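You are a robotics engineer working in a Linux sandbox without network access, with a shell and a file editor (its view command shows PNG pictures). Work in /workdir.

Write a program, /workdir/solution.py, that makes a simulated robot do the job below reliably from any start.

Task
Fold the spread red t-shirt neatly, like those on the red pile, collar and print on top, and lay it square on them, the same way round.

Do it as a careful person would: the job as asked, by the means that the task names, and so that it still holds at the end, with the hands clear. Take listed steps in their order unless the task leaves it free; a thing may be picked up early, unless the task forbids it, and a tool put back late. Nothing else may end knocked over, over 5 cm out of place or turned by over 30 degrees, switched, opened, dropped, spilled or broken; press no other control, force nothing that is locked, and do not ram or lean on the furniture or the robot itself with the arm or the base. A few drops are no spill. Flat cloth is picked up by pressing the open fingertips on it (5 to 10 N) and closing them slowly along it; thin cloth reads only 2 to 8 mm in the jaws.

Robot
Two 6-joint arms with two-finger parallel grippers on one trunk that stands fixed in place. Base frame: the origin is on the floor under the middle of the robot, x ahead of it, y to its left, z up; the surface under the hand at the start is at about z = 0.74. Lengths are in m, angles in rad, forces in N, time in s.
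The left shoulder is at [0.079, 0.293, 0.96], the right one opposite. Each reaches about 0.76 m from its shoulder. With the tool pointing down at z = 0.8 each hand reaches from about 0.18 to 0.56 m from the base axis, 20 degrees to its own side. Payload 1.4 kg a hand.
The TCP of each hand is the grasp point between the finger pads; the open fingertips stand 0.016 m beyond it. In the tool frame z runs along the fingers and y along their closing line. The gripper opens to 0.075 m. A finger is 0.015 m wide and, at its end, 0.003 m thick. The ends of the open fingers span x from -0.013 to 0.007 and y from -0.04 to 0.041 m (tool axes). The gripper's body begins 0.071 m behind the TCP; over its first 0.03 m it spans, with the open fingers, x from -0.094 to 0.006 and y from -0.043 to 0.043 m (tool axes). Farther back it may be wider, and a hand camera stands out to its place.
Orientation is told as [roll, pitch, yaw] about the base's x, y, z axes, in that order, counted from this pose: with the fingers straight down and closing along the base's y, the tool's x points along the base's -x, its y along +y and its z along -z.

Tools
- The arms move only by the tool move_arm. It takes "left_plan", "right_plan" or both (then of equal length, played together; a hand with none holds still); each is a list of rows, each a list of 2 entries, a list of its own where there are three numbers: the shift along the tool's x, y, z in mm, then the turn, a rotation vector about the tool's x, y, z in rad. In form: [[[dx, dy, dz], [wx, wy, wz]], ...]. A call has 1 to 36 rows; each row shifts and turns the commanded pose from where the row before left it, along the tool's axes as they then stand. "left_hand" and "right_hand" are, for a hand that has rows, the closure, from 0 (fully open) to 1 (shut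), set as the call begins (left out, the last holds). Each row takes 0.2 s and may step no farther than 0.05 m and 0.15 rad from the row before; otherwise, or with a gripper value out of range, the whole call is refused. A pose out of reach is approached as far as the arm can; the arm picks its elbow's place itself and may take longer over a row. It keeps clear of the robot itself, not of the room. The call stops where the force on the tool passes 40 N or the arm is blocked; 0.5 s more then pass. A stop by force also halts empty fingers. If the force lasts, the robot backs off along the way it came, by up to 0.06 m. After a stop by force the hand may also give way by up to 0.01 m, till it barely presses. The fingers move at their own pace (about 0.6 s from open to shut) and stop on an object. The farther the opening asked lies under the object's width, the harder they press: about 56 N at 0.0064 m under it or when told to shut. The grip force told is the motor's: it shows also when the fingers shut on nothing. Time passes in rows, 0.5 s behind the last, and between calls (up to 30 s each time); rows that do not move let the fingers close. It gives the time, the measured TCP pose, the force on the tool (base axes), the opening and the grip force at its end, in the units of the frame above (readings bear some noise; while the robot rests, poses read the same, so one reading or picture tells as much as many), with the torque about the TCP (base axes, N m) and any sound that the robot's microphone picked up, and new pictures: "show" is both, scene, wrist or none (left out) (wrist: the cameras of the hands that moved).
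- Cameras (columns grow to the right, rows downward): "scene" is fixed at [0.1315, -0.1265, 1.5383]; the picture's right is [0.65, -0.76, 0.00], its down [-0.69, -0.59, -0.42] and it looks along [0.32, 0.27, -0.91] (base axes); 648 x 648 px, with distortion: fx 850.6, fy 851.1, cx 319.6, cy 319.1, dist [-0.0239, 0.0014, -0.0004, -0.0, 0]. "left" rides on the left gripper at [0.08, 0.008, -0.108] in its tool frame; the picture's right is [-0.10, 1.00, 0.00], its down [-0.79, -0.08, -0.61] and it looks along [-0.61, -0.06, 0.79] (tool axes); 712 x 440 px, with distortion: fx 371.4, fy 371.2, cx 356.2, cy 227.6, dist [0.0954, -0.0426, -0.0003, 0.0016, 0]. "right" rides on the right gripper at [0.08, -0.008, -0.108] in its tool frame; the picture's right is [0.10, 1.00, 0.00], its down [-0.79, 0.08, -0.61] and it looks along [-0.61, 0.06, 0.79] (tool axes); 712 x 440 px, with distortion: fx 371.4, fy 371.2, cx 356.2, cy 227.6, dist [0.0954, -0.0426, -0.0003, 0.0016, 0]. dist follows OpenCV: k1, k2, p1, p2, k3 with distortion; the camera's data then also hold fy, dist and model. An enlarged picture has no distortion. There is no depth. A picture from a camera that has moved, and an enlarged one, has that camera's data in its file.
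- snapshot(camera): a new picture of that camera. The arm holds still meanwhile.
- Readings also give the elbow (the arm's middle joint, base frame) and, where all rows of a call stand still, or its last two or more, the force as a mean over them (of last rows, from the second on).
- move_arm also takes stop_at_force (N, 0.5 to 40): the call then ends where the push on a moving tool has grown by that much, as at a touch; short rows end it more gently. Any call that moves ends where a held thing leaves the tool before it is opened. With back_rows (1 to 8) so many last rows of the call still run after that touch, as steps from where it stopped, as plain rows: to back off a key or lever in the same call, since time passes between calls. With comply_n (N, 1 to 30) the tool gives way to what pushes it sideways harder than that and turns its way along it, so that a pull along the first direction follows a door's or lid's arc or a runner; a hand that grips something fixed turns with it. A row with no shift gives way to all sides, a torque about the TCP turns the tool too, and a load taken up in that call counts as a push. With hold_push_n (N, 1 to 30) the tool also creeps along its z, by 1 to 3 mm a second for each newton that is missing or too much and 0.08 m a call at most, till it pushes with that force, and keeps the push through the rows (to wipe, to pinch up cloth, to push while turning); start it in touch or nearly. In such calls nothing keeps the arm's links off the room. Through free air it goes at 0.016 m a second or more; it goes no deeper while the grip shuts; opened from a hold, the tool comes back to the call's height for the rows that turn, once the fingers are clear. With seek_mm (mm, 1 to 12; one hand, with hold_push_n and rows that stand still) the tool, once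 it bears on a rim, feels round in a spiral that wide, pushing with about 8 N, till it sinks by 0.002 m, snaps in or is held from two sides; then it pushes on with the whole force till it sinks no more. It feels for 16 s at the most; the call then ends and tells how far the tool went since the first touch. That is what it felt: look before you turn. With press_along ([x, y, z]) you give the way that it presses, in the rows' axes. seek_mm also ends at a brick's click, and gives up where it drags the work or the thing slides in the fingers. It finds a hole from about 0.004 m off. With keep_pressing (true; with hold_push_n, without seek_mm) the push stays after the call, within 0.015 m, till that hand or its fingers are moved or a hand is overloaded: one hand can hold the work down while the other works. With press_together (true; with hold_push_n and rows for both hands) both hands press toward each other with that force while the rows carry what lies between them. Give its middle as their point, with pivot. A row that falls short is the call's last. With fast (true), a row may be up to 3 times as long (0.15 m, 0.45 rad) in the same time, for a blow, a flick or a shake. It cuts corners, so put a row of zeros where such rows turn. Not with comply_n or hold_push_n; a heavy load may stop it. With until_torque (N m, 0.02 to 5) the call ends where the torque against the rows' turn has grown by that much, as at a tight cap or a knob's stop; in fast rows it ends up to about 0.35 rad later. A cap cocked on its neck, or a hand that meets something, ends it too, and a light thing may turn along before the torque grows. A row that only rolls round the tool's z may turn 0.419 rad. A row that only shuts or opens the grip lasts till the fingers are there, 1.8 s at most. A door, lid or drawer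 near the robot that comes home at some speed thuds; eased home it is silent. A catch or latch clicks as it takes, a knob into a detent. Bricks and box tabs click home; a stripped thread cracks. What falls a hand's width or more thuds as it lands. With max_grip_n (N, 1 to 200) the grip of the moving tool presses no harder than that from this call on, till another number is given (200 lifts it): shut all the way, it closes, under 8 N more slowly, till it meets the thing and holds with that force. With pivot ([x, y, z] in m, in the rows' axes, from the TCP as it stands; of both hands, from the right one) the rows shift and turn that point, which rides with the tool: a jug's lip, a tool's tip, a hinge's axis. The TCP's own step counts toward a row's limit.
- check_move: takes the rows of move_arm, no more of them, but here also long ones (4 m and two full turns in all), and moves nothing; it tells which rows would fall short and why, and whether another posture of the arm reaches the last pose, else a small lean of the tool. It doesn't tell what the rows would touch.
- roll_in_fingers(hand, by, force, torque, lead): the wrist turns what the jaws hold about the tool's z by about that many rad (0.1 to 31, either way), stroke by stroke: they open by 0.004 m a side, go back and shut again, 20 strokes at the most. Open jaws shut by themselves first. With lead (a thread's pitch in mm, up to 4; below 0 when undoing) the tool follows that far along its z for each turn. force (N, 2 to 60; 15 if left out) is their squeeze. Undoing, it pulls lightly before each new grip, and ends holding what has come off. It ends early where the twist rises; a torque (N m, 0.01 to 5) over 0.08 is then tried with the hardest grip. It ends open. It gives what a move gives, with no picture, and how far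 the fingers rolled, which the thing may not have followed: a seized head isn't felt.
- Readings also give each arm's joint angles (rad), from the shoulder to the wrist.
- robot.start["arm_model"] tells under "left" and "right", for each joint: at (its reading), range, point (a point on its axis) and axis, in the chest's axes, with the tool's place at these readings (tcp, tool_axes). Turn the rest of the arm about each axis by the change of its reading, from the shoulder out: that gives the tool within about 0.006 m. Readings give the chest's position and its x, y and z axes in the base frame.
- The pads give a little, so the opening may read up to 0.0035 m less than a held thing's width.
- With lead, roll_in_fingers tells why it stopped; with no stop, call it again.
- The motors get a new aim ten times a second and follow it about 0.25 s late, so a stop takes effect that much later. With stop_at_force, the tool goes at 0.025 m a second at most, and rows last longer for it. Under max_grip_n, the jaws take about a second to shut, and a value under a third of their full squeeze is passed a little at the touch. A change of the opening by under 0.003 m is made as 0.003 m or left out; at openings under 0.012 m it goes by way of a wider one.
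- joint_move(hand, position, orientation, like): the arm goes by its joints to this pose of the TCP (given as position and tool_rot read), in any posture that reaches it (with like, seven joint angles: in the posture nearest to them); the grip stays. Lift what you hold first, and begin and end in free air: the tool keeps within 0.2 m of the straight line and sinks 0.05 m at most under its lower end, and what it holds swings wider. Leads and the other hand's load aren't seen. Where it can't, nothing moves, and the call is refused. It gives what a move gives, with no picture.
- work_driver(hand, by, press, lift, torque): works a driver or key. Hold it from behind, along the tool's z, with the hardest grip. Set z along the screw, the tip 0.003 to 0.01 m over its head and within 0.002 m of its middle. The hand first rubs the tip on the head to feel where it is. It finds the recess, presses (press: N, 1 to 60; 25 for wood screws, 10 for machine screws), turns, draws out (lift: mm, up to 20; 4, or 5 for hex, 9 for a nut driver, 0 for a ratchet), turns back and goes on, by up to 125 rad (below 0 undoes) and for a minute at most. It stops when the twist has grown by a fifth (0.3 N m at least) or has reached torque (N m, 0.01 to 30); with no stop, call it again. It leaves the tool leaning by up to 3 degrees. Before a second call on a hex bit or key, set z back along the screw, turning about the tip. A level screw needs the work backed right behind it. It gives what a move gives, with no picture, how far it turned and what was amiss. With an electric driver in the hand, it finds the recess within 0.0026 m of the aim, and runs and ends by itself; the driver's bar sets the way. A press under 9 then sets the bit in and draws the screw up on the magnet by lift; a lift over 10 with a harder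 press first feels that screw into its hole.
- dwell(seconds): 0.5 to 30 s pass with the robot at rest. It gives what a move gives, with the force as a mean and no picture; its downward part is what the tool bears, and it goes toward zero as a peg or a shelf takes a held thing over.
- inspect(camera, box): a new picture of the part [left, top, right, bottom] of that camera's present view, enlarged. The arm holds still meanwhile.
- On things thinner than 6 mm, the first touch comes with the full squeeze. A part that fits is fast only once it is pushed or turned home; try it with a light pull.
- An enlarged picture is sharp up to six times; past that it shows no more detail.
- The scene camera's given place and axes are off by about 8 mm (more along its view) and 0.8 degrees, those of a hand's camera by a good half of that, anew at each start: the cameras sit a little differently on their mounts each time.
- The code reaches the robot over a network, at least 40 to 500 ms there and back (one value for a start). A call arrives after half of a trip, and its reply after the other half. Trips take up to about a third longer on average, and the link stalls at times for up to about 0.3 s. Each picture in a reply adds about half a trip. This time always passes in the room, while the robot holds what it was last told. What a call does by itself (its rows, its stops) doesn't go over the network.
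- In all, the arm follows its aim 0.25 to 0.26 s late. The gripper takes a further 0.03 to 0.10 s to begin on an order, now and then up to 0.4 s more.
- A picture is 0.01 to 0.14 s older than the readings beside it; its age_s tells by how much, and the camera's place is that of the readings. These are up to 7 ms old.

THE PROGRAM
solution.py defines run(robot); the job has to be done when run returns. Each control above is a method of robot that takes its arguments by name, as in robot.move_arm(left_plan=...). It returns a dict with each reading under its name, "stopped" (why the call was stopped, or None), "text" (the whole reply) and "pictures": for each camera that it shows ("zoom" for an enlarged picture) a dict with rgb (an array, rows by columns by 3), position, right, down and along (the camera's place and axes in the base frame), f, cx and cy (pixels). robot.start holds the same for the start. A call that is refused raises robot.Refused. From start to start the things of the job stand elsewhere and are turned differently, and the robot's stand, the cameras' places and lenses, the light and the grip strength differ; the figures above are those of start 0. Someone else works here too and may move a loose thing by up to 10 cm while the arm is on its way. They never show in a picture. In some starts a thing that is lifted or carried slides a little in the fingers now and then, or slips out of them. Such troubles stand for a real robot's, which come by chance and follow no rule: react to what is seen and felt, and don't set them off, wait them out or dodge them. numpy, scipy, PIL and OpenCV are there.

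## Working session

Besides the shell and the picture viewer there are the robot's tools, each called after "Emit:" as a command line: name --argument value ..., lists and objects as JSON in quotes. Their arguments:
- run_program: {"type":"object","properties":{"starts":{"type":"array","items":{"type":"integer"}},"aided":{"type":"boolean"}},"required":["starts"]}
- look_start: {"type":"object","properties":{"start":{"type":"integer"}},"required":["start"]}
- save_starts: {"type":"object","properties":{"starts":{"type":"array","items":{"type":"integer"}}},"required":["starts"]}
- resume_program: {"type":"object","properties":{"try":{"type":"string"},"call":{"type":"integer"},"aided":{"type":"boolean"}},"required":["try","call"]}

Start 0 reads:
time: 0.0
left_position: [0.3583, 0.1666, 0.9529]
left_tool_rot: [-0.001, -0.005, 0.0]
left_force: [-0.1, 0.2, -0.5]
left_moment: [-0.01, 0.0, 0.01]
left_finger_gap: 0.0751
left_gripper_force: 0.1
left_joint angles: [0.372, 0.365, 0.0, 1.497, 1.274, 1.571, 0.372]
left_elbow: [0.1669, 0.2591, 1.207]
right_position: [0.3214, -0.0865, 0.9531]
right_tool_rot: [0.009, 0.0, 0.003]
right_force: [0.2, -1.0, 0.5]
right_moment: [-0.02, 0.01, -0.01]
right_finger_gap: 0.0751
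right_gripper_force: 0.0
right_joint angles: [0.607, 0.387, 0.0, 1.468, 1.283, 1.564, 0.604]
right_elbow: [0.1579, -0.232, 1.204]
chest position: [0.0001, 0.0001, 0.9601]
chest axes: [[1.0, 0.0, 0.0], [0.0, 1.0, 0.0], [0.0, 0.0, 1.0]]
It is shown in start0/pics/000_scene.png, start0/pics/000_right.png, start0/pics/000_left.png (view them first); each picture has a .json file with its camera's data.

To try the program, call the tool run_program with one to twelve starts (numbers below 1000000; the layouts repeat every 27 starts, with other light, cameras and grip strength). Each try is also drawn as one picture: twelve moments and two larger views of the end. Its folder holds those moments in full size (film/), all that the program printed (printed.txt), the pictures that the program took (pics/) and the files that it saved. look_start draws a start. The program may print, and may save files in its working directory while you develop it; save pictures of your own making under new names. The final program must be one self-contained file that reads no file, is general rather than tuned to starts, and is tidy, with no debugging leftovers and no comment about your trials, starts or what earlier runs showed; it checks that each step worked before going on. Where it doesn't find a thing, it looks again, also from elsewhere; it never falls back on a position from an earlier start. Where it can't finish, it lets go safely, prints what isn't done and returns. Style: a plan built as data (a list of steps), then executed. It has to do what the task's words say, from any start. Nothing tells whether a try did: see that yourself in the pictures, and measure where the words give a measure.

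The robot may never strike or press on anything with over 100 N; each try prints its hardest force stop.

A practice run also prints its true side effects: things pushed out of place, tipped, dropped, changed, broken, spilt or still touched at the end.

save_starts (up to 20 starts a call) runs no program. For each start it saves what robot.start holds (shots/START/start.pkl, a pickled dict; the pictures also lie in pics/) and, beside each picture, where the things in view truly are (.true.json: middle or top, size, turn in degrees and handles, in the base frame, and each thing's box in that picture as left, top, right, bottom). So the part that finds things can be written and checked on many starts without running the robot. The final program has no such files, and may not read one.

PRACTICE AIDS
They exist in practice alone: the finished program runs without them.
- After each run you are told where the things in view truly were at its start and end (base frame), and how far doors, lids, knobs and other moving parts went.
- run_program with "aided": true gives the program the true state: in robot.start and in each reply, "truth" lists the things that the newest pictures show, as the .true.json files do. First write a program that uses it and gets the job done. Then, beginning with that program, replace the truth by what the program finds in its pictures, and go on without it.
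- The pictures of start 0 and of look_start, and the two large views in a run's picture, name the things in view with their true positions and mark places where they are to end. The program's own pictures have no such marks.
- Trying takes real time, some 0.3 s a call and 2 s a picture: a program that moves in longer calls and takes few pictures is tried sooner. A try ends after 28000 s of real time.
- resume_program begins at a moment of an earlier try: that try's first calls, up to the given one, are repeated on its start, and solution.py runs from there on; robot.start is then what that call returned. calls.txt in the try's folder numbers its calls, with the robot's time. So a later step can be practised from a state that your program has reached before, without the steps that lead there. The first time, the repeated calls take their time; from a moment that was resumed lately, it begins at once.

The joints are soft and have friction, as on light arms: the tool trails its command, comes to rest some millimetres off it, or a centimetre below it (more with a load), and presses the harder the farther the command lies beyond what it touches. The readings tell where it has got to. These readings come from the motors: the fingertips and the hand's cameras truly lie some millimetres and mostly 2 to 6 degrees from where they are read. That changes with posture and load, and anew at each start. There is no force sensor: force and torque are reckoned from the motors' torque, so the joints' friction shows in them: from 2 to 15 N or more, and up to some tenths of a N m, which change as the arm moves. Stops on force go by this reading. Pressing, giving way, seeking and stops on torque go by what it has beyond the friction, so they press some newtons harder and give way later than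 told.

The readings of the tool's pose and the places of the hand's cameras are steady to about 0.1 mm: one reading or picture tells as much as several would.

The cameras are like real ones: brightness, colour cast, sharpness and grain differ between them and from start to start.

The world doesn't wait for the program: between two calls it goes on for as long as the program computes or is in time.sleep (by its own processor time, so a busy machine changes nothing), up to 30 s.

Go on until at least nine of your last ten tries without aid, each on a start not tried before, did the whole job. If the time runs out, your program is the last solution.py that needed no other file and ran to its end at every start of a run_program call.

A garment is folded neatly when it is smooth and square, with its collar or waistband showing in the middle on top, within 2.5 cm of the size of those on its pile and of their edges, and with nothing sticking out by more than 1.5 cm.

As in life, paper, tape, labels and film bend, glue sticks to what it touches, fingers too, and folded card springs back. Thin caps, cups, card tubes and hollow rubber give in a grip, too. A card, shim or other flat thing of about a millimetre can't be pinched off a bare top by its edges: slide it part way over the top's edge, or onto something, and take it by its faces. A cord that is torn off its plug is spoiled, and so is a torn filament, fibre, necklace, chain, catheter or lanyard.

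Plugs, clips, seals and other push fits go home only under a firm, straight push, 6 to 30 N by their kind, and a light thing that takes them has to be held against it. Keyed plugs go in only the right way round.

```bash
cd /workdir; ls -laR . | head -50; cat start0/pics/*.json; nproc; free -g; python3 -c "import cv2, scipy, numpy; print(cv2.__version__, scipy.__version__, numpy.__version__)"
```

```text
.:
total 16
drwxr-xr-x  4 agent agent 4096 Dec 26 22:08 .
drwxr-xr-x 22 root  root  4096 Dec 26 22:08 ..
drwxr-xr-x  2 agent agent 4096 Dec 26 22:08 pics
drwxr-xr-x  3 agent agent 4096 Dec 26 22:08 start0

./pics:
total 8
drwxr-xr-x 2 agent agent 4096 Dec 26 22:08 .
drwxr-xr-x 4 agent agent 4096 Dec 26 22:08 ..

./start0:
total 12
drwxr-xr-x 3 agent agent 4096 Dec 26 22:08 .
drwxr-xr-x 4 agent agent 4096 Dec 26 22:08 ..
drwxr-xr-x 2 agent agent 4096 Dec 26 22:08 pics

./start0/pics:
total 1156
drwxr-xr-x 2 agent agent   4096 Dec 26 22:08 .
drwxr-xr-x 3 agent agent   4096 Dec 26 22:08 ..
-rw-r--r-- 1 agent agent    277 Jan  1  1970 000_left.json
-rw-r--r-- 1 agent agent 323534 Jan  1  1970 000_left.png
-rw-r--r-- 1 agent agent    276 Jan  1  1970 000_right.json
-rw-r--r-- 1 agent agent 361383 Jan  1  1970 000_right.png
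-rw-r--r-- 1 agent agent    274 Jan  1  1970 000_scene.json
-rw-r--r-- 1 agent agent 471388 Jan  1  1970 000_scene.png
{"position": [0.2784, 0.175, 1.0602], "right": [0.0986, 0.9951, -0.0003], "down": [0.7836, -0.0774, 0.6165], "along": [0.6135, -0.061, -0.7873], "f": 371.4, "cx": 356.2, "cy": 227.6, "fy": 371.2, "dist": [0.0954, -0.0426, -0.0003, 0.0016, 0], "model": "radial", "age_s": 0.065}{"position": [0.2418, -0.0954, 1.0608], "right": [-0.1004, 0.9949, 0.0094], "down": [0.7866, 0.0737, 0.6132], "along": [0.6093, 0.0689, -0.79], "f": 371.4, "cx": 356.2, "cy": 227.6, "fy": 371.2, "dist": [0.0954, -0.0426, -0.0003, 0.0016, 0], "model": "radial", "age_s": 0.084}{"position": [0.1315, -0.1265, 1.5383], "right": [0.653, -0.7573, 0.0], "down": [-0.6882, -0.5935, -0.4173], "along": [0.316, 0.2725, -0.9088], "f": 850.6, "cx": 319.6, "cy": 319.1, "fy": 851.1, "dist": [-0.0239, 0.0014, -0.0004, -0.0, 0], "model": "radial", "age_s": 0.074}2
               total        used        free      shared  buff/cache   available
Mem:               3           0           3           0           0           3
Swap:              0           0           0
4.12.0 1.16.1 2.3.5
```

View /workdir/start0/pics/000_scene.png

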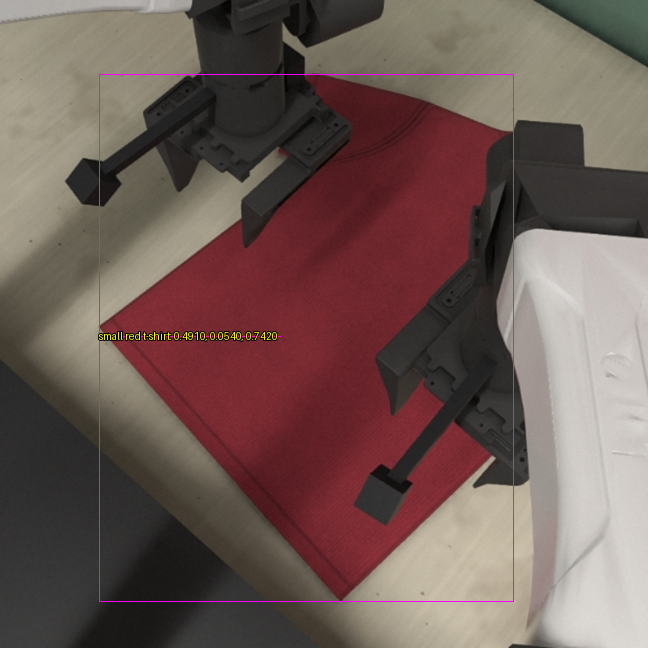

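View /workdir/start0/pics/000_right.png

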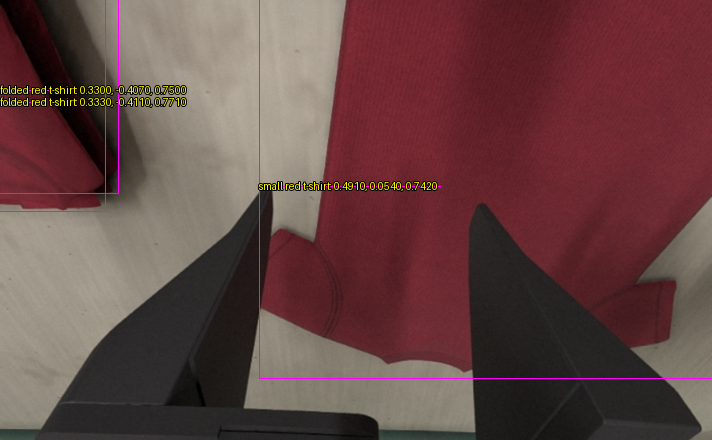

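View /workdir/start0/pics/000_left.png

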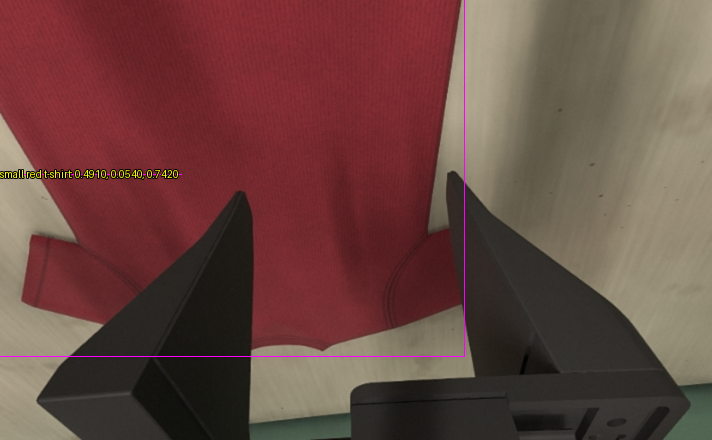

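Emit:
save_starts --starts '[0,1,2,3,4,5,6,7,8,9,10,11,12,13]'

```text
shots/0: start.pkl, pics/000_scene.true.json, pics/000_right.true.json, pics/000_left.true.json
shots/1: start.pkl, pics/000_scene.true.json, pics/000_right.true.json, pics/000_left.true.json
shots/2: start.pkl, pics/000_scene.true.json, pics/000_right.true.json, pics/000_left.true.json
shots/3: start.pkl, pics/000_scene.true.json, pics/000_right.true.json, pics/000_left.true.json
shots/4: start.pkl, pics/000_scene.true.json, pics/000_right.true.json, pics/000_left.true.json
shots/5: start.pkl, pics/000_scene.true.json, pics/000_right.true.json, pics/000_left.true.json
shots/6: start.pkl, pics/000_scene.true.json, pics/000_right.true.json, pics/000_left.true.json
shots/7: start.pkl, pics/000_scene.true.json, pics/000_right.true.json, pics/000_left.true.json
shots/8: start.pkl, pics/000_scene.true.json, pics/000_right.true.json, pics/000_left.true.json
shots/9: start.pkl, pics/000_scene.true.json, pics/000_right.true.json, pics/000_left.true.json
shots/10: start.pkl, pics/000_scene.true.json, pics/000_right.true.json, pics/000_left.true.json
shots/11: start.pkl, pics/000_scene.true.json, pics/000_right.true.json, pics/000_left.true.json
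shots/12: start.pkl, pics/000_scene.true.json, pics/000_right.true.json, pics/000_left.true.json
shots/13: start.pkl, pics/000_scene.true.json, pics/000_right.true.json, pics/000_left.true.json
```

Emit:
look_start --start 1

```text
time: 0.0
left_position: [0.294, 0.1599, 0.9939]
left_tool_rot: [0.002, -0.007, -0.004]
left_force: [-0.2, -0.1, -0.3]
left_moment: [0.01, 0.01, -0.01]
left_finger_gap: 0.075
left_gripper_force: 0.0
left_joint angles: [0.469, 0.145, 0.0, 1.613, 1.377, 1.576, 0.468]
left_elbow: [0.1121, 0.2743, 1.2212]
right_position: [0.3182, -0.1039, 0.9531]
right_tool_rot: [0.0, -0.01, 0.003]
right_force: [0.7, -0.1, -0.3]
right_moment: [-0.03, 0.03, -0.01]
right_finger_gap: 0.075
right_gripper_force: 0.1
right_joint angles: [0.579, 0.335, 0.0, 1.538, 1.26, 1.576, 0.576]
right_elbow: [0.149, -0.2422, 1.209]
chest position: [0.0001, 0.0, 0.9597]
chest axes: [[1.0, -0.0004, 0.0], [0.0004, 1.0, 0.0], [0.0, 0.0, 1.0]]
pictures: runs/002_start1/pics/000_scene.png, runs/002_start1/pics/000_right.png, runs/002_start1/pics/000_left.png
```

Emit:
save_starts --starts '[14,15,16,17,18,19,20,21,22,23,24,25,26]'

```text
shots/14: start.pkl, pics/000_scene.true.json, pics/000_right.true.json, pics/000_left.true.json
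shots/15: start.pkl, pics/000_scene.true.json, pics/000_right.true.json, pics/000_left.true.json
shots/16: start.pkl, pics/000_scene.true.json, pics/000_right.true.json, pics/000_left.true.json
shots/17: start.pkl, pics/000_scene.true.json, pics/000_right.true.json, pics/000_left.true.json
shots/18: start.pkl, pics/000_scene.true.json, pics/000_right.true.json, pics/000_left.true.json
shots/19: start.pkl, pics/000_scene.true.json, pics/000_right.true.json, pics/000_left.true.json
shots/20: start.pkl, pics/000_scene.true.json, pics/000_right.true.json, pics/000_left.true.json
shots/21: start.pkl, pics/000_scene.true.json, pics/000_right.true.json, pics/000_left.true.json
shots/22: start.pkl, pics/000_scene.true.json, pics/000_right.true.json, pics/000_left.true.json
shots/23: start.pkl, pics/000_scene.true.json, pics/000_right.true.json, pics/000_left.true.json
shots/24: start.pkl, pics/000_scene.true.json, pics/000_right.true.json, pics/000_left.true.json
shots/25: start.pkl, pics/000_scene.true.json, pics/000_right.true.json, pics/000_left.true.json
shots/26: start.pkl, pics/000_scene.true.json, pics/000_right.true.json, pics/000_left.true.json
```

```bash
cd /workdir; ls -R shots/0; for f in shots/0/pics/*.true.json; do echo $f; cat $f; echo; done; python3 -c "
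import pickle
d=pickle.load(open('shots/0/start.pkl','rb'))
for k,v in d.items():
    if k!='pictures': print(k,':',v)
for k,v in d['pictures'].items(): print(k,{a:b for a,b in v.items() if a!='rgb'})
"
```

```text
shots/0:
pics
start.pkl

shots/0/pics:
000_left.json
000_left.png
000_left.true.json
000_right.json
000_right.png
000_right.true.json
000_scene.json
000_scene.png
000_scene.true.json
shots/0/pics/000_left.true.json
{"time_s": 0.0, "things": [{"name": "small red t-shirt", "centre": [0.491, 0.054, 0.742], "corners": [[0.581, -0.235, 0.743], [0.653, 0.309, 0.743], [0.257, 0.268, 0.743], [0.21, -0.093, 0.742]], "top_z": 0.747, "own_corners": [[0.21, -0.093, 0.742], [0.257, 0.268, 0.743], [0.653, 0.309, 0.743], [0.581, -0.235, 0.743]], "lies_open": 1.0, "neck": [0.713, 0.025, 0.742], "box": [-17, -5, 464, 356]}, {"name": "folded red t-shirt", "centre": [0.333, -0.411, 0.771], "size": [0.215, 0.244, 0.021], "yaw": -89.0, "tilt": 0, "foot_top_z": [0.761, 0.781]}, {"name": "folded red t-shirt", "centre": [0.33, -0.407, 0.75], "size": [0.215, 0.244, 0.021], "yaw": -91.0, "tilt": 0, "foot_top_z": [0.738, 0.762]}]}
shots/0/pics/000_right.true.json
{"time_s": 0.0, "things": [{"name": "small red t-shirt", "centre": [0.491, 0.054, 0.742], "corners": [[0.581, -0.235, 0.743], [0.653, 0.309, 0.743], [0.257, 0.268, 0.743], [0.21, -0.093, 0.742]], "top_z": 0.747, "own_corners": [[0.21, -0.093, 0.742], [0.257, 0.268, 0.743], [0.653, 0.309, 0.743], [0.581, -0.235, 0.743]], "lies_open": 1.0, "neck": [0.713, 0.025, 0.742], "box": [259, -6, 733, 378]}, {"name": "folded red t-shirt", "centre": [0.333, -0.411, 0.771], "size": [0.215, 0.244, 0.021], "yaw": -89.0, "tilt": 0, "foot_top_z": [0.761, 0.781], "box": [-17, -5, 105, 211]}, {"name": "folded red t-shirt", "centre": [0.33, -0.407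, 0.75], "size": [0.215, 0.244, 0.021], "yaw": -91.0, "tilt": 0, "foot_top_z": [0.738, 0.762], "box": [-2, -5, 118, 193]}]}
shots/0/pics/000_scene.true.json
{"time_s": 0.0, "things": [{"name": "small red t-shirt", "centre": [0.491, 0.054, 0.742], "corners": [[0.581, -0.235, 0.743], [0.653, 0.309, 0.743], [0.257, 0.268, 0.743], [0.21, -0.093, 0.742]], "top_z": 0.747, "own_corners": [[0.21, -0.093, 0.742], [0.257, 0.268, 0.743], [0.653, 0.309, 0.743], [0.581, -0.235, 0.743]], "lies_open": 1.0, "neck": [0.713, 0.025, 0.742], "box": [99, 74, 513, 601]}, {"name": "folded red t-shirt", "centre": [0.333, -0.411, 0.771], "size": [0.215, 0.244, 0.021], "yaw": -89.0, "tilt": 0, "foot_top_z": [0.761, 0.781]}, {"name": "folded red t-shirt", "centre": [0.33, -0.407, 0.75], "size": [0.215, 0.244, 0.021], "yaw": -91.0, "tilt": 0, "foot_top_z": [0.738, 0.762]}]}
stopped : None
text : time: 0.0
left_position: [0.3583, 0.1666, 0.9529]
left_tool_rot: [-0.001, -0.005, 0.0]
left_force: [-0.1, 0.2, -0.5]
left_moment: [-0.01, 0.0, 0.01]
left_finger_gap: 0.0751
left_gripper_force: 0.1
left_joint angles: [0.372, 0.365, 0.0, 1.497, 1.274, 1.571, 0.372]
left_elbow: [0.1669, 0.2591, 1.207]
right_position: [0.3214, -0.0865, 0.9531]
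right_tool_rot: [0.009, 0.0, 0.003]
right_force: [0.2, -1.0, 0.5]
right_moment: [-0.02, 0.01, -0.01]
right_finger_gap: 0.0751
right_gripper_force: 0.0
right_joint angles: [0.607, 0.387, 0.0, 1.468, 1.283, 1.564, 0.604]
right_elbow: [0.1579, -0.232, 1.204]
chest position: [0.0001, 0.0001, 0.9601]
chest axes: [[1.0, 0.0, 0.0], [0.0, 1.0, 0.0], [0.0, 0.0, 1.0]]
time : 0.0
left_position : [0.3583, 0.1666, 0.9529]
left_tool_rot : [-0.001, -0.005, 0.0]
left_force : [-0.1, 0.2, -0.5]
left_moment : [-0.01, 0.0, 0.01]
left_finger_gap : 0.0751
left_gripper_force : 0.1
left_joint angles : [0.372, 0.365, 0.0, 1.497, 1.274, 1.571, 0.372]
left_elbow : [0.1669, 0.2591, 1.207]
right_position : [0.3214, -0.0865, 0.9531]
right_tool_rot : [0.009, 0.0, 0.003]
right_force : [0.2, -1.0, 0.5]
right_moment : [-0.02, 0.01, -0.01]
right_finger_gap : 0.0751
right_gripper_force : 0.0
right_joint angles : [0.607, 0.387, 0.0, 1.468, 1.283, 1.564, 0.604]
right_elbow : [0.1579, -0.232, 1.204]
chest position : [0.0001, 0.0001, 0.9601]
chest axes : [[1.0, 0.0, 0.0], [0.0, 1.0, 0.0], [0.0, 0.0, 1.0]]
arm_model : {'left': {'at': [0.37106, 0.3653, 0.0, 1.49767, 1.27357, 1.57062, 0.37106], 'range': [[-2.58309, 3.01942], [-1.53589, 2.05949], [0.0, 0.0], [0.03491, 3.05433], [-1.53589, 1.53589], [0.03491, 3.10669], [-2.05949, 2.05949]], 'point': [[0.06, 0.3, -0.0409], [0.0786, 0.2927, 0.0], [0.0786, 0.2927, 0.0], [0.1665, 0.2585, 0.2466], [0.4013, 0.1672, 0.2334], [0.4384, 0.1527, 0.1596], [0.4018, 0.167, 0.1241]], 'axis': [[0.0, 0.0, -1.0], [0.3627, 0.9319, 0.0], [0.0, 0.0, 0.0], [0.3627, 0.9319, 0.0], [0.3627, 0.9319, 0.0], [0.9319, -0.3627, 0.005], [-0.0046, 0.002, 1.0]], 'slides': [False, False, False, False, False, False, False], 'tcp': [0.3584, 0.1667, -0.0071], 'tool_axes': [[-1.0, 0.0002, -0.0046], [0.0002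, 1.0, -0.002], [0.0046, -0.002, -1.0]]}, 'right': {'at': [0.60755, 0.38694, 0.0, 1.46835, 1.28194, 1.56329, 0.60336], 'range': [[-2.58309, 3.01942], [-1.53589, 2.05949], [0.0, 0.0], [0.03491, 3.05433], [-1.53589, 1.53589], [0.03491, 3.10669], [-2.05949, 2.05949]], 'point': [[0.06, -0.3, -0.0409], [0.0764, -0.2886, 0.0], [0.0764, -0.2886, 0.0], [0.1582, -0.2317, 0.2445], [0.3651, -0.0879, 0.2333], [0.3978, -0.0651, 0.1595], [0.3654, -0.0874, 0.124]], 'axis': [[0.0, 0.0, 1.0], [-0.5708, 0.8211, 0.0], [0.0, 0.0, 0.0], [-0.5708, 0.8211, 0.0], [-0.5708, 0.8211, 0.0], [-0.8211, -0.5708, -0.0043], [-0.0008, 0.0086, -1.0]], 'slides': [False, False, False, False, False, False, False], 'tcp': [0.3213, -0.0865, -0.007], 'tool_axes': [[-1.0, -0.0041, 0.0007], [-0.0041, 1.0, 0.0086], [-0.0008, 0.0086, -1.0]]}}
scene {'position': array([ 0.1315, -0.1265,  1.5383]), 'right': array([ 0.653 , -0.7573,  0.    ]), 'down': array([-0.6882, -0.5935, -0.4173]), 'along': array([ 0.316 ,  0.2725, -0.9088]), 'f': 850.6, 'cx': 319.6, 'cy': 319.1, 'fy': 851.1, 'dist': array([-0.0239,  0.0014, -0.0004, -0.    ,  0.    ]), 'model': 'radial', 'age_s': 0.074}
right {'position': array([ 0.2418, -0.0954,  1.0608]), 'right': array([-0.1004,  0.9949,  0.0094]), 'down': array([0.7866, 0.0737, 0.6132]), 'along': array([ 0.6093,  0.0689, -0.79  ]), 'f': 371.4, 'cx': 356.2, 'cy': 227.6, 'fy': 371.2, 'dist': array([ 0.0954, -0.0426, -0.0003,  0.0016,  0.    ]), 'model': 'radial', 'age_s': 0.084}
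left {'position': array([0.2784, 0.175 , 1.0602]), 'right': array([ 9.860e-02,  9.951e-01, -3.000e-04]), 'down': array([ 0.7836, -0.0774,  0.6165]), 'along': array([ 0.6135, -0.061 , -0.7873]), 'f': 371.4, 'cx': 356.2, 'cy': 227.6, 'fy': 371.2, 'dist': array([ 0.0954, -0.0426, -0.0003,  0.0016,  0.    ]), 'model': 'radial', 'age_s': 0.065}
```

```bash
cd /workdir; mkdir -p dev; python3 - <<'E'
import json,pickle,numpy as np,cv2
for s in range(27):
    t=json.load(open(f'shots/{s}/pics/000_left.true.json'))['things']
    seen={}
    for c in ['left','right','scene']:
        for x in json.load(open(f'shots/{s}/pics/000_{c}.true.json'))['things']:
            seen[(x['name'],tuple(x['centre']))]=x
    print('---',s)
    for x in seen.values():
        x=dict(x); x.pop('box',None)
        if 'own_corners' in x:
            c=np.array(x['own_corners'])
            hem=np.linalg.norm(c[0]-c[1]); hm=(c[0]+c[1])/2; n=np.array(x['neck'])
            print(x['name'],x['centre'],'hem %.3f len %.3f span %.3f ang %.1f'%(hem,np.linalg.norm(n-hm),np.linalg.norm(c[2]-c[3]),np.degrees(np.arctan2(*(n-hm)[1::-1]))),'hm',hm.round(3),'neck',n, x['top_z'])
        else: print('   ',x)
ims=[]
for s in range(27):
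    d=pickle.load(open(f'shots/{s}/start.pkl','rb'))
    im=cv2.resize(d['pictures']['scene']['rgb'],(270,270),interpolation=cv2.INTER_AREA)[:,:,::-1].copy()
    cv2.putText(im,str(s),(5,20),0,.7,(0,255,255),2)
    ims.append(im)
ims.append(ims[0]*0)
cv2.imwrite('dev/all_scene.png',np.vstack([np.hstack(ims[i*7:i*7+7]) for i in range(4)]))
E
```

```text
--- 0
small red t-shirt [0.491, 0.054, 0.742] hem 0.364 len 0.484 span 0.549 ang -7.4 hm [0.233 0.088 0.742] neck [0.713 0.025 0.742] 0.747
    {'name': 'folded red t-shirt', 'centre': [0.333, -0.411, 0.771], 'size': [0.215, 0.244, 0.021], 'yaw': -89.0, 'tilt': 0, 'foot_top_z': [0.761, 0.781]}
    {'name': 'folded red t-shirt', 'centre': [0.33, -0.407, 0.75], 'size': [0.215, 0.244, 0.021], 'yaw': -91.0, 'tilt': 0, 'foot_top_z': [0.738, 0.762]}
--- 1
small red t-shirt [0.467, 0.059, 0.742] hem 0.366 len 0.484 span 0.549 ang 10.9 hm [0.212 0.009 0.742] neck [0.687 0.101 0.742] 0.747
    {'name': 'folded red t-shirt', 'centre': [0.332, -0.411, 0.771], 'size': [0.215, 0.244, 0.021], 'yaw': -89.0, 'tilt': 0, 'foot_top_z': [0.761, 0.781]}
    {'name': 'folded red t-shirt', 'centre': [0.329, -0.408, 0.75], 'size': [0.215, 0.244, 0.021], 'yaw': -91.0, 'tilt': 0, 'foot_top_z': [0.738, 0.762]}
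--- 2
small red t-shirt [0.49, 0.011, 0.742] hem 0.365 len 0.484 span 0.549 ang 3.4 hm [ 0.231 -0.004  0.742] neck [0.714 0.025 0.742] 0.747
    {'name': 'folded red t-shirt', 'centre': [0.332, -0.461, 0.771], 'size': [0.215, 0.244, 0.021], 'yaw': -89.0, 'tilt': 0, 'foot_top_z': [0.761, 0.781]}
    {'name': 'folded red t-shirt', 'centre': [0.329, -0.458, 0.75], 'size': [0.215, 0.244, 0.021], 'yaw': -91.0, 'tilt': 0, 'foot_top_z': [0.738, 0.762]}
--- 3
small red t-shirt [0.467, 0.096, 0.742] hem 0.365 len 0.484 span 0.549 ang 2.5 hm [0.208 0.084 0.742] neck [0.691 0.106 0.742] 0.747
    {'name': 'folded red t-shirt', 'centre': [0.382, -0.411, 0.771], 'size': [0.215, 0.244, 0.021], 'yaw': -89.0, 'tilt': 0, 'foot_top_z': [0.761, 0.781]}
    {'name': 'folded red t-shirt', 'centre': [0.379, -0.408, 0.75], 'size': [0.215, 0.244, 0.021], 'yaw': -91.0, 'tilt': 0, 'foot_top_z': [0.738, 0.762]}
--- 4
small red t-shirt [0.486, 0.088, 0.742] hem 0.364 len 0.484 span 0.549 ang -20.5 hm [0.243 0.178 0.742] neck [0.696 0.009 0.742] 0.747
    {'name': 'folded red t-shirt', 'centre': [0.332, -0.411, 0.771], 'size': [0.215, 0.244, 0.021], 'yaw': -89.0, 'tilt': 0, 'foot_top_z': [0.761, 0.781]}
    {'name': 'folded red t-shirt', 'centre': [0.329, -0.408, 0.75], 'size': [0.215, 0.244, 0.021], 'yaw': -91.0, 'tilt': 0, 'foot_top_z': [0.738, 0.762]}
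--- 5
small red t-shirt [0.456, -0.009, 0.742] hem 0.364 len 0.484 span 0.549 ang 9.2 hm [ 0.2   -0.05   0.742] neck [0.677 0.027 0.742] 0.747
    {'name': 'folded red t-shirt', 'centre': [0.332, -0.511, 0.771], 'size': [0.215, 0.244, 0.021], 'yaw': -89.0, 'tilt': 0, 'foot_top_z': [0.761, 0.781]}
    {'name': 'folded red t-shirt', 'centre': [0.329, -0.508, 0.75], 'size': [0.215, 0.244, 0.021], 'yaw': -91.0, 'tilt': 0, 'foot_top_z': [0.738, 0.762]}
--- 6
small red t-shirt [0.481, 0.003, 0.742] hem 0.364 len 0.484 span 0.549 ang 6.4 hm [ 0.223 -0.026  0.742] neck [0.704 0.028 0.742] 0.748
    {'name': 'folded red t-shirt', 'centre': [0.332, -0.461, 0.771], 'size': [0.215, 0.244, 0.021], 'yaw': -89.0, 'tilt': 0, 'foot_top_z': [0.761, 0.781]}
    {'name': 'folded red t-shirt', 'centre': [0.329, -0.458, 0.75], 'size': [0.215, 0.244, 0.021], 'yaw': -91.0, 'tilt': 0, 'foot_top_z': [0.738, 0.762]}
--- 7
small red t-shirt [0.454, -0.003, 0.742] hem 0.364 len 0.484 span 0.549 ang 7.7 hm [ 0.196 -0.038  0.742] neck [0.676 0.027 0.742] 0.747
    {'name': 'folded red t-shirt', 'centre': [0.332, -0.461, 0.771], 'size': [0.215, 0.244, 0.021], 'yaw': -89.0, 'tilt': 0, 'foot_top_z': [0.761, 0.781]}
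    {'name': 'folded red t-shirt', 'centre': [0.329, -0.458, 0.75], 'size': [0.215, 0.244, 0.021], 'yaw': -91.0, 'tilt': 0, 'foot_top_z': [0.738, 0.762]}
--- 8
small red t-shirt [0.51, 0.151, 0.742] hem 0.364 len 0.484 span 0.549 ang -7.9 hm [0.253 0.186 0.742] neck [0.732 0.12  0.742] 0.747
    {'name': 'folded red t-shirt', 'centre': [0.382, -0.361, 0.771], 'size': [0.215, 0.244, 0.021], 'yaw': -89.0, 'tilt': 0, 'foot_top_z': [0.761, 0.781]}
    {'name': 'folded red t-shirt', 'centre': [0.379, -0.358, 0.75], 'size': [0.215, 0.244, 0.021], 'yaw': -91.0, 'tilt': 0, 'foot_top_z': [0.738, 0.762]}
--- 9
small red t-shirt [0.516, 0.024, 0.742] hem 0.364 len 0.484 span 0.549 ang -1.4 hm [0.256 0.03  0.742] neck [0.74  0.018 0.742] 0.747
    {'name': 'folded red t-shirt', 'centre': [0.382, -0.411, 0.771], 'size': [0.215, 0.244, 0.021], 'yaw': -89.0, 'tilt': 0, 'foot_top_z': [0.761, 0.781]}
    {'name': 'folded red t-shirt', 'centre': [0.379, -0.408, 0.75], 'size': [0.215, 0.244, 0.021], 'yaw': -91.0, 'tilt': 0, 'foot_top_z': [0.738, 0.762]}
--- 10
small red t-shirt [0.477, 0.038, 0.742] hem 0.365 len 0.483 span 0.550 ang 6.5 hm [0.219 0.009 0.742] neck [0.699 0.063 0.742] 0.747
    {'name': 'folded red t-shirt', 'centre': [0.332, -0.461, 0.771], 'size': [0.215, 0.244, 0.021], 'yaw': -89.0, 'tilt': 0, 'foot_top_z': [0.761, 0.781]}
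    {'name': 'folded red t-shirt', 'centre': [0.329, -0.458, 0.75], 'size': [0.215, 0.244, 0.021], 'yaw': -91.0, 'tilt': 0, 'foot_top_z': [0.738, 0.762]}
--- 11
small red t-shirt [0.451, 0.067, 0.742] hem 0.365 len 0.484 span 0.548 ang -8.1 hm [0.194 0.103 0.742] neck [0.673 0.035 0.742] 0.747
    {'name': 'folded red t-shirt', 'centre': [0.332, -0.411, 0.771], 'size': [0.215, 0.244, 0.021], 'yaw': -89.0, 'tilt': 0, 'foot_top_z': [0.761, 0.781]}
    {'name': 'folded red t-shirt', 'centre': [0.329, -0.408, 0.75], 'size': [0.215, 0.244, 0.021], 'yaw': -91.0, 'tilt': 0, 'foot_top_z': [0.738, 0.762]}
--- 12
small red t-shirt [0.49, -0.033, 0.742] hem 0.364 len 0.484 span 0.549 ang 12.2 hm [ 0.236 -0.088  0.742] neck [0.709 0.014 0.742] 0.747
    {'name': 'folded red t-shirt', 'centre': [0.332, -0.511, 0.771], 'size': [0.215, 0.244, 0.021], 'yaw': -89.0, 'tilt': 0, 'foot_top_z': [0.761, 0.781]}
    {'name': 'folded red t-shirt', 'centre': [0.329, -0.508, 0.75], 'size': [0.215, 0.244, 0.021], 'yaw': -91.0, 'tilt': 0, 'foot_top_z': [0.738, 0.762]}
--- 13
small red t-shirt [0.432, 0.043, 0.742] hem 0.365 len 0.484 span 0.549 ang 0.3 hm [0.172 0.042 0.742] neck [0.656 0.044 0.742] 0.747
    {'name': 'folded red t-shirt', 'centre': [0.332, -0.461, 0.771], 'size': [0.215, 0.244, 0.021], 'yaw': -89.0, 'tilt': 0, 'foot_top_z': [0.761, 0.781]}
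    {'name': 'folded red t-shirt', 'centre': [0.329, -0.458, 0.75], 'size': [0.215, 0.244, 0.021], 'yaw': -91.0, 'tilt': 0, 'foot_top_z': [0.738, 0.762]}
--- 14
small red t-shirt [0.469, 0.01, 0.742] hem 0.364 len 0.483 span 0.549 ang -3.9 hm [0.21  0.027 0.742] neck [ 0.692 -0.005  0.742] 0.747
    {'name': 'folded red t-shirt', 'centre': [0.332, -0.461, 0.771], 'size': [0.215, 0.244, 0.021], 'yaw': -89.0, 'tilt': 0, 'foot_top_z': [0.761, 0.781]}
    {'name': 'folded red t-shirt', 'centre': [0.329, -0.458, 0.75], 'size': [0.215, 0.244, 0.021], 'yaw': -91.0, 'tilt': 0, 'foot_top_z': [0.738, 0.762]}
--- 15
small red t-shirt [0.493, 0.04, 0.742] hem 0.365 len 0.484 span 0.549 ang -0.9 hm [0.233 0.044 0.742] neck [0.717 0.036 0.742] 0.747
    {'name': 'folded red t-shirt', 'centre': [0.332, -0.461, 0.771], 'size': [0.215, 0.244, 0.021], 'yaw': -89.0, 'tilt': 0, 'foot_top_z': [0.761, 0.781]}
    {'name': 'folded red t-shirt', 'centre': [0.329, -0.458, 0.75], 'size': [0.215, 0.244, 0.021], 'yaw': -91.0, 'tilt': 0, 'foot_top_z': [0.738, 0.762]}
--- 16
small red t-shirt [0.449, 0.035, 0.742] hem 0.364 len 0.484 span 0.549 ang 3.1 hm [0.19  0.021 0.742] neck [0.673 0.047 0.742] 0.747
    {'name': 'folded red t-shirt', 'centre': [0.332, -0.461, 0.771], 'size': [0.215, 0.244, 0.021], 'yaw': -89.0, 'tilt': 0, 'foot_top_z': [0.761, 0.781]}
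    {'name': 'folded red t-shirt', 'centre': [0.329, -0.458, 0.75], 'size': [0.215, 0.244, 0.021], 'yaw': -91.0, 'tilt': 0, 'foot_top_z': [0.738, 0.762]}
--- 17
small red t-shirt [0.492, 0.136, 0.742] hem 0.364 len 0.484 span 0.549 ang 2.7 hm [0.232 0.124 0.742] neck [0.716 0.147 0.742] 0.747
    {'name': 'folded red t-shirt', 'centre': [0.332, -0.361, 0.771], 'size': [0.215, 0.244, 0.021], 'yaw': -89.0, 'tilt': 0, 'foot_top_z': [0.761, 0.781]}
    {'name': 'folded red t-shirt', 'centre': [0.329, -0.358, 0.75], 'size': [0.215, 0.244, 0.021], 'yaw': -91.0, 'tilt': 0, 'foot_top_z': [0.738, 0.762]}
--- 18
small red t-shirt [0.497, 0.03, 0.742] hem 0.365 len 0.484 span 0.548 ang 9.2 hm [ 0.24  -0.011  0.742] neck [0.718 0.066 0.742] 0.747
    {'name': 'folded red t-shirt', 'centre': [0.332, -0.461, 0.771], 'size': [0.215, 0.244, 0.021], 'yaw': -89.0, 'tilt': 0, 'foot_top_z': [0.761, 0.781]}
    {'name': 'folded red t-shirt', 'centre': [0.329, -0.458, 0.75], 'size': [0.215, 0.244, 0.021], 'yaw': -91.0, 'tilt': 0, 'foot_top_z': [0.738, 0.762]}
--- 19
small red t-shirt [0.462, 0.013, 0.742] hem 0.365 len 0.483 span 0.549 ang -8.6 hm [0.206 0.053 0.742] neck [ 0.683 -0.02   0.742] 0.747
    {'name': 'folded red t-shirt', 'centre': [0.332, -0.461, 0.771], 'size': [0.215, 0.244, 0.021], 'yaw': -89.0, 'tilt': 0, 'foot_top_z': [0.761, 0.781]}
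    {'name': 'folded red t-shirt', 'centre': [0.329, -0.458, 0.75], 'size': [0.215, 0.244, 0.021], 'yaw': -91.0, 'tilt': 0, 'foot_top_z': [0.738, 0.762]}
--- 20
small red t-shirt [0.491, 0.088, 0.742] hem 0.365 len 0.484 span 0.549 ang 5.4 hm [0.232 0.064 0.742] neck [0.714 0.109 0.742] 0.747
    {'name': 'folded red t-shirt', 'centre': [0.382, -0.411, 0.771], 'size': [0.215, 0.244, 0.021], 'yaw': -89.0, 'tilt': 0, 'foot_top_z': [0.761, 0.781]}
    {'name': 'folded red t-shirt', 'centre': [0.379, -0.408, 0.75], 'size': [0.215, 0.244, 0.021], 'yaw': -91.0, 'tilt': 0, 'foot_top_z': [0.738, 0.762]}
--- 21
small red t-shirt [0.464, -0.013, 0.742] hem 0.365 len 0.484 span 0.549 ang 1.7 hm [ 0.205 -0.021  0.742] neck [ 0.688 -0.006  0.742] 0.747
    {'name': 'folded red t-shirt', 'centre': [0.332, -0.461, 0.771], 'size': [0.215, 0.244, 0.021], 'yaw': -89.0, 'tilt': 0, 'foot_top_z': [0.761, 0.781]}
    {'name': 'folded red t-shirt', 'centre': [0.329, -0.458, 0.75], 'size': [0.215, 0.244, 0.021], 'yaw': -91.0, 'tilt': 0, 'foot_top_z': [0.738, 0.762]}
--- 22
small red t-shirt [0.46, -0.077, 0.742] hem 0.365 len 0.484 span 0.548 ang -13.1 hm [ 0.207 -0.019  0.742] neck [ 0.678 -0.128  0.742] 0.747
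    {'name': 'folded red t-shirt', 'centre': [0.332, -0.561, 0.771], 'size': [0.215, 0.244, 0.021], 'yaw': -89.0, 'tilt': 0, 'foot_top_z': [0.761, 0.781]}
    {'name': 'folded red t-shirt', 'centre': [0.329, -0.558, 0.75], 'size': [0.215, 0.244, 0.021], 'yaw': -91.0, 'tilt': 0, 'foot_top_z': [0.738, 0.762]}
--- 23
small red t-shirt [0.485, 0.035, 0.742] hem 0.364 len 0.484 span 0.549 ang -2.8 hm [0.226 0.048 0.742] neck [0.709 0.024 0.742] 0.748
    {'name': 'folded red t-shirt', 'centre': [0.332, -0.461, 0.771], 'size': [0.215, 0.244, 0.021], 'yaw': -89.0, 'tilt': 0, 'foot_top_z': [0.761, 0.781]}
    {'name': 'folded red t-shirt', 'centre': [0.329, -0.458, 0.75], 'size': [0.215, 0.244, 0.021], 'yaw': -91.0, 'tilt': 0, 'foot_top_z': [0.738, 0.762]}
--- 24
small red t-shirt [0.529, -0.121, 0.742] hem 0.365 len 0.483 span 0.549 ang 4.5 hm [ 0.27  -0.141  0.742] neck [ 0.752 -0.103  0.742] 0.748
    {'name': 'folded red t-shirt', 'centre': [0.382, -0.561, 0.771], 'size': [0.215, 0.244, 0.021], 'yaw': -89.0, 'tilt': 0, 'foot_top_z': [0.761, 0.781]}
    {'name': 'folded red t-shirt', 'centre': [0.379, -0.558, 0.75], 'size': [0.215, 0.244, 0.021], 'yaw': -91.0, 'tilt': 0, 'foot_top_z': [0.738, 0.762]}
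--- 25
small red t-shirt [0.488, -0.076, 0.742] hem 0.364 len 0.484 span 0.549 ang 1.5 hm [ 0.228 -0.083  0.742] neck [ 0.712 -0.07   0.742] 0.748
--- 26
small red t-shirt [0.463, 0.093, 0.742] hem 0.364 len 0.484 span 0.549 ang -1.9 hm [0.204 0.101 0.742] neck [0.687 0.085 0.742] 0.747
    {'name': 'folded red t-shirt', 'centre': [0.332, -0.411, 0.771], 'size': [0.215, 0.244, 0.021], 'yaw': -89.0, 'tilt': 0, 'foot_top_z': [0.761, 0.781]}
    {'name': 'folded red t-shirt', 'centre': [0.329, -0.408, 0.75], 'size': [0.215, 0.244, 0.021], 'yaw': -91.0, 'tilt': 0, 'foot_top_z': [0.738, 0.762]}
```

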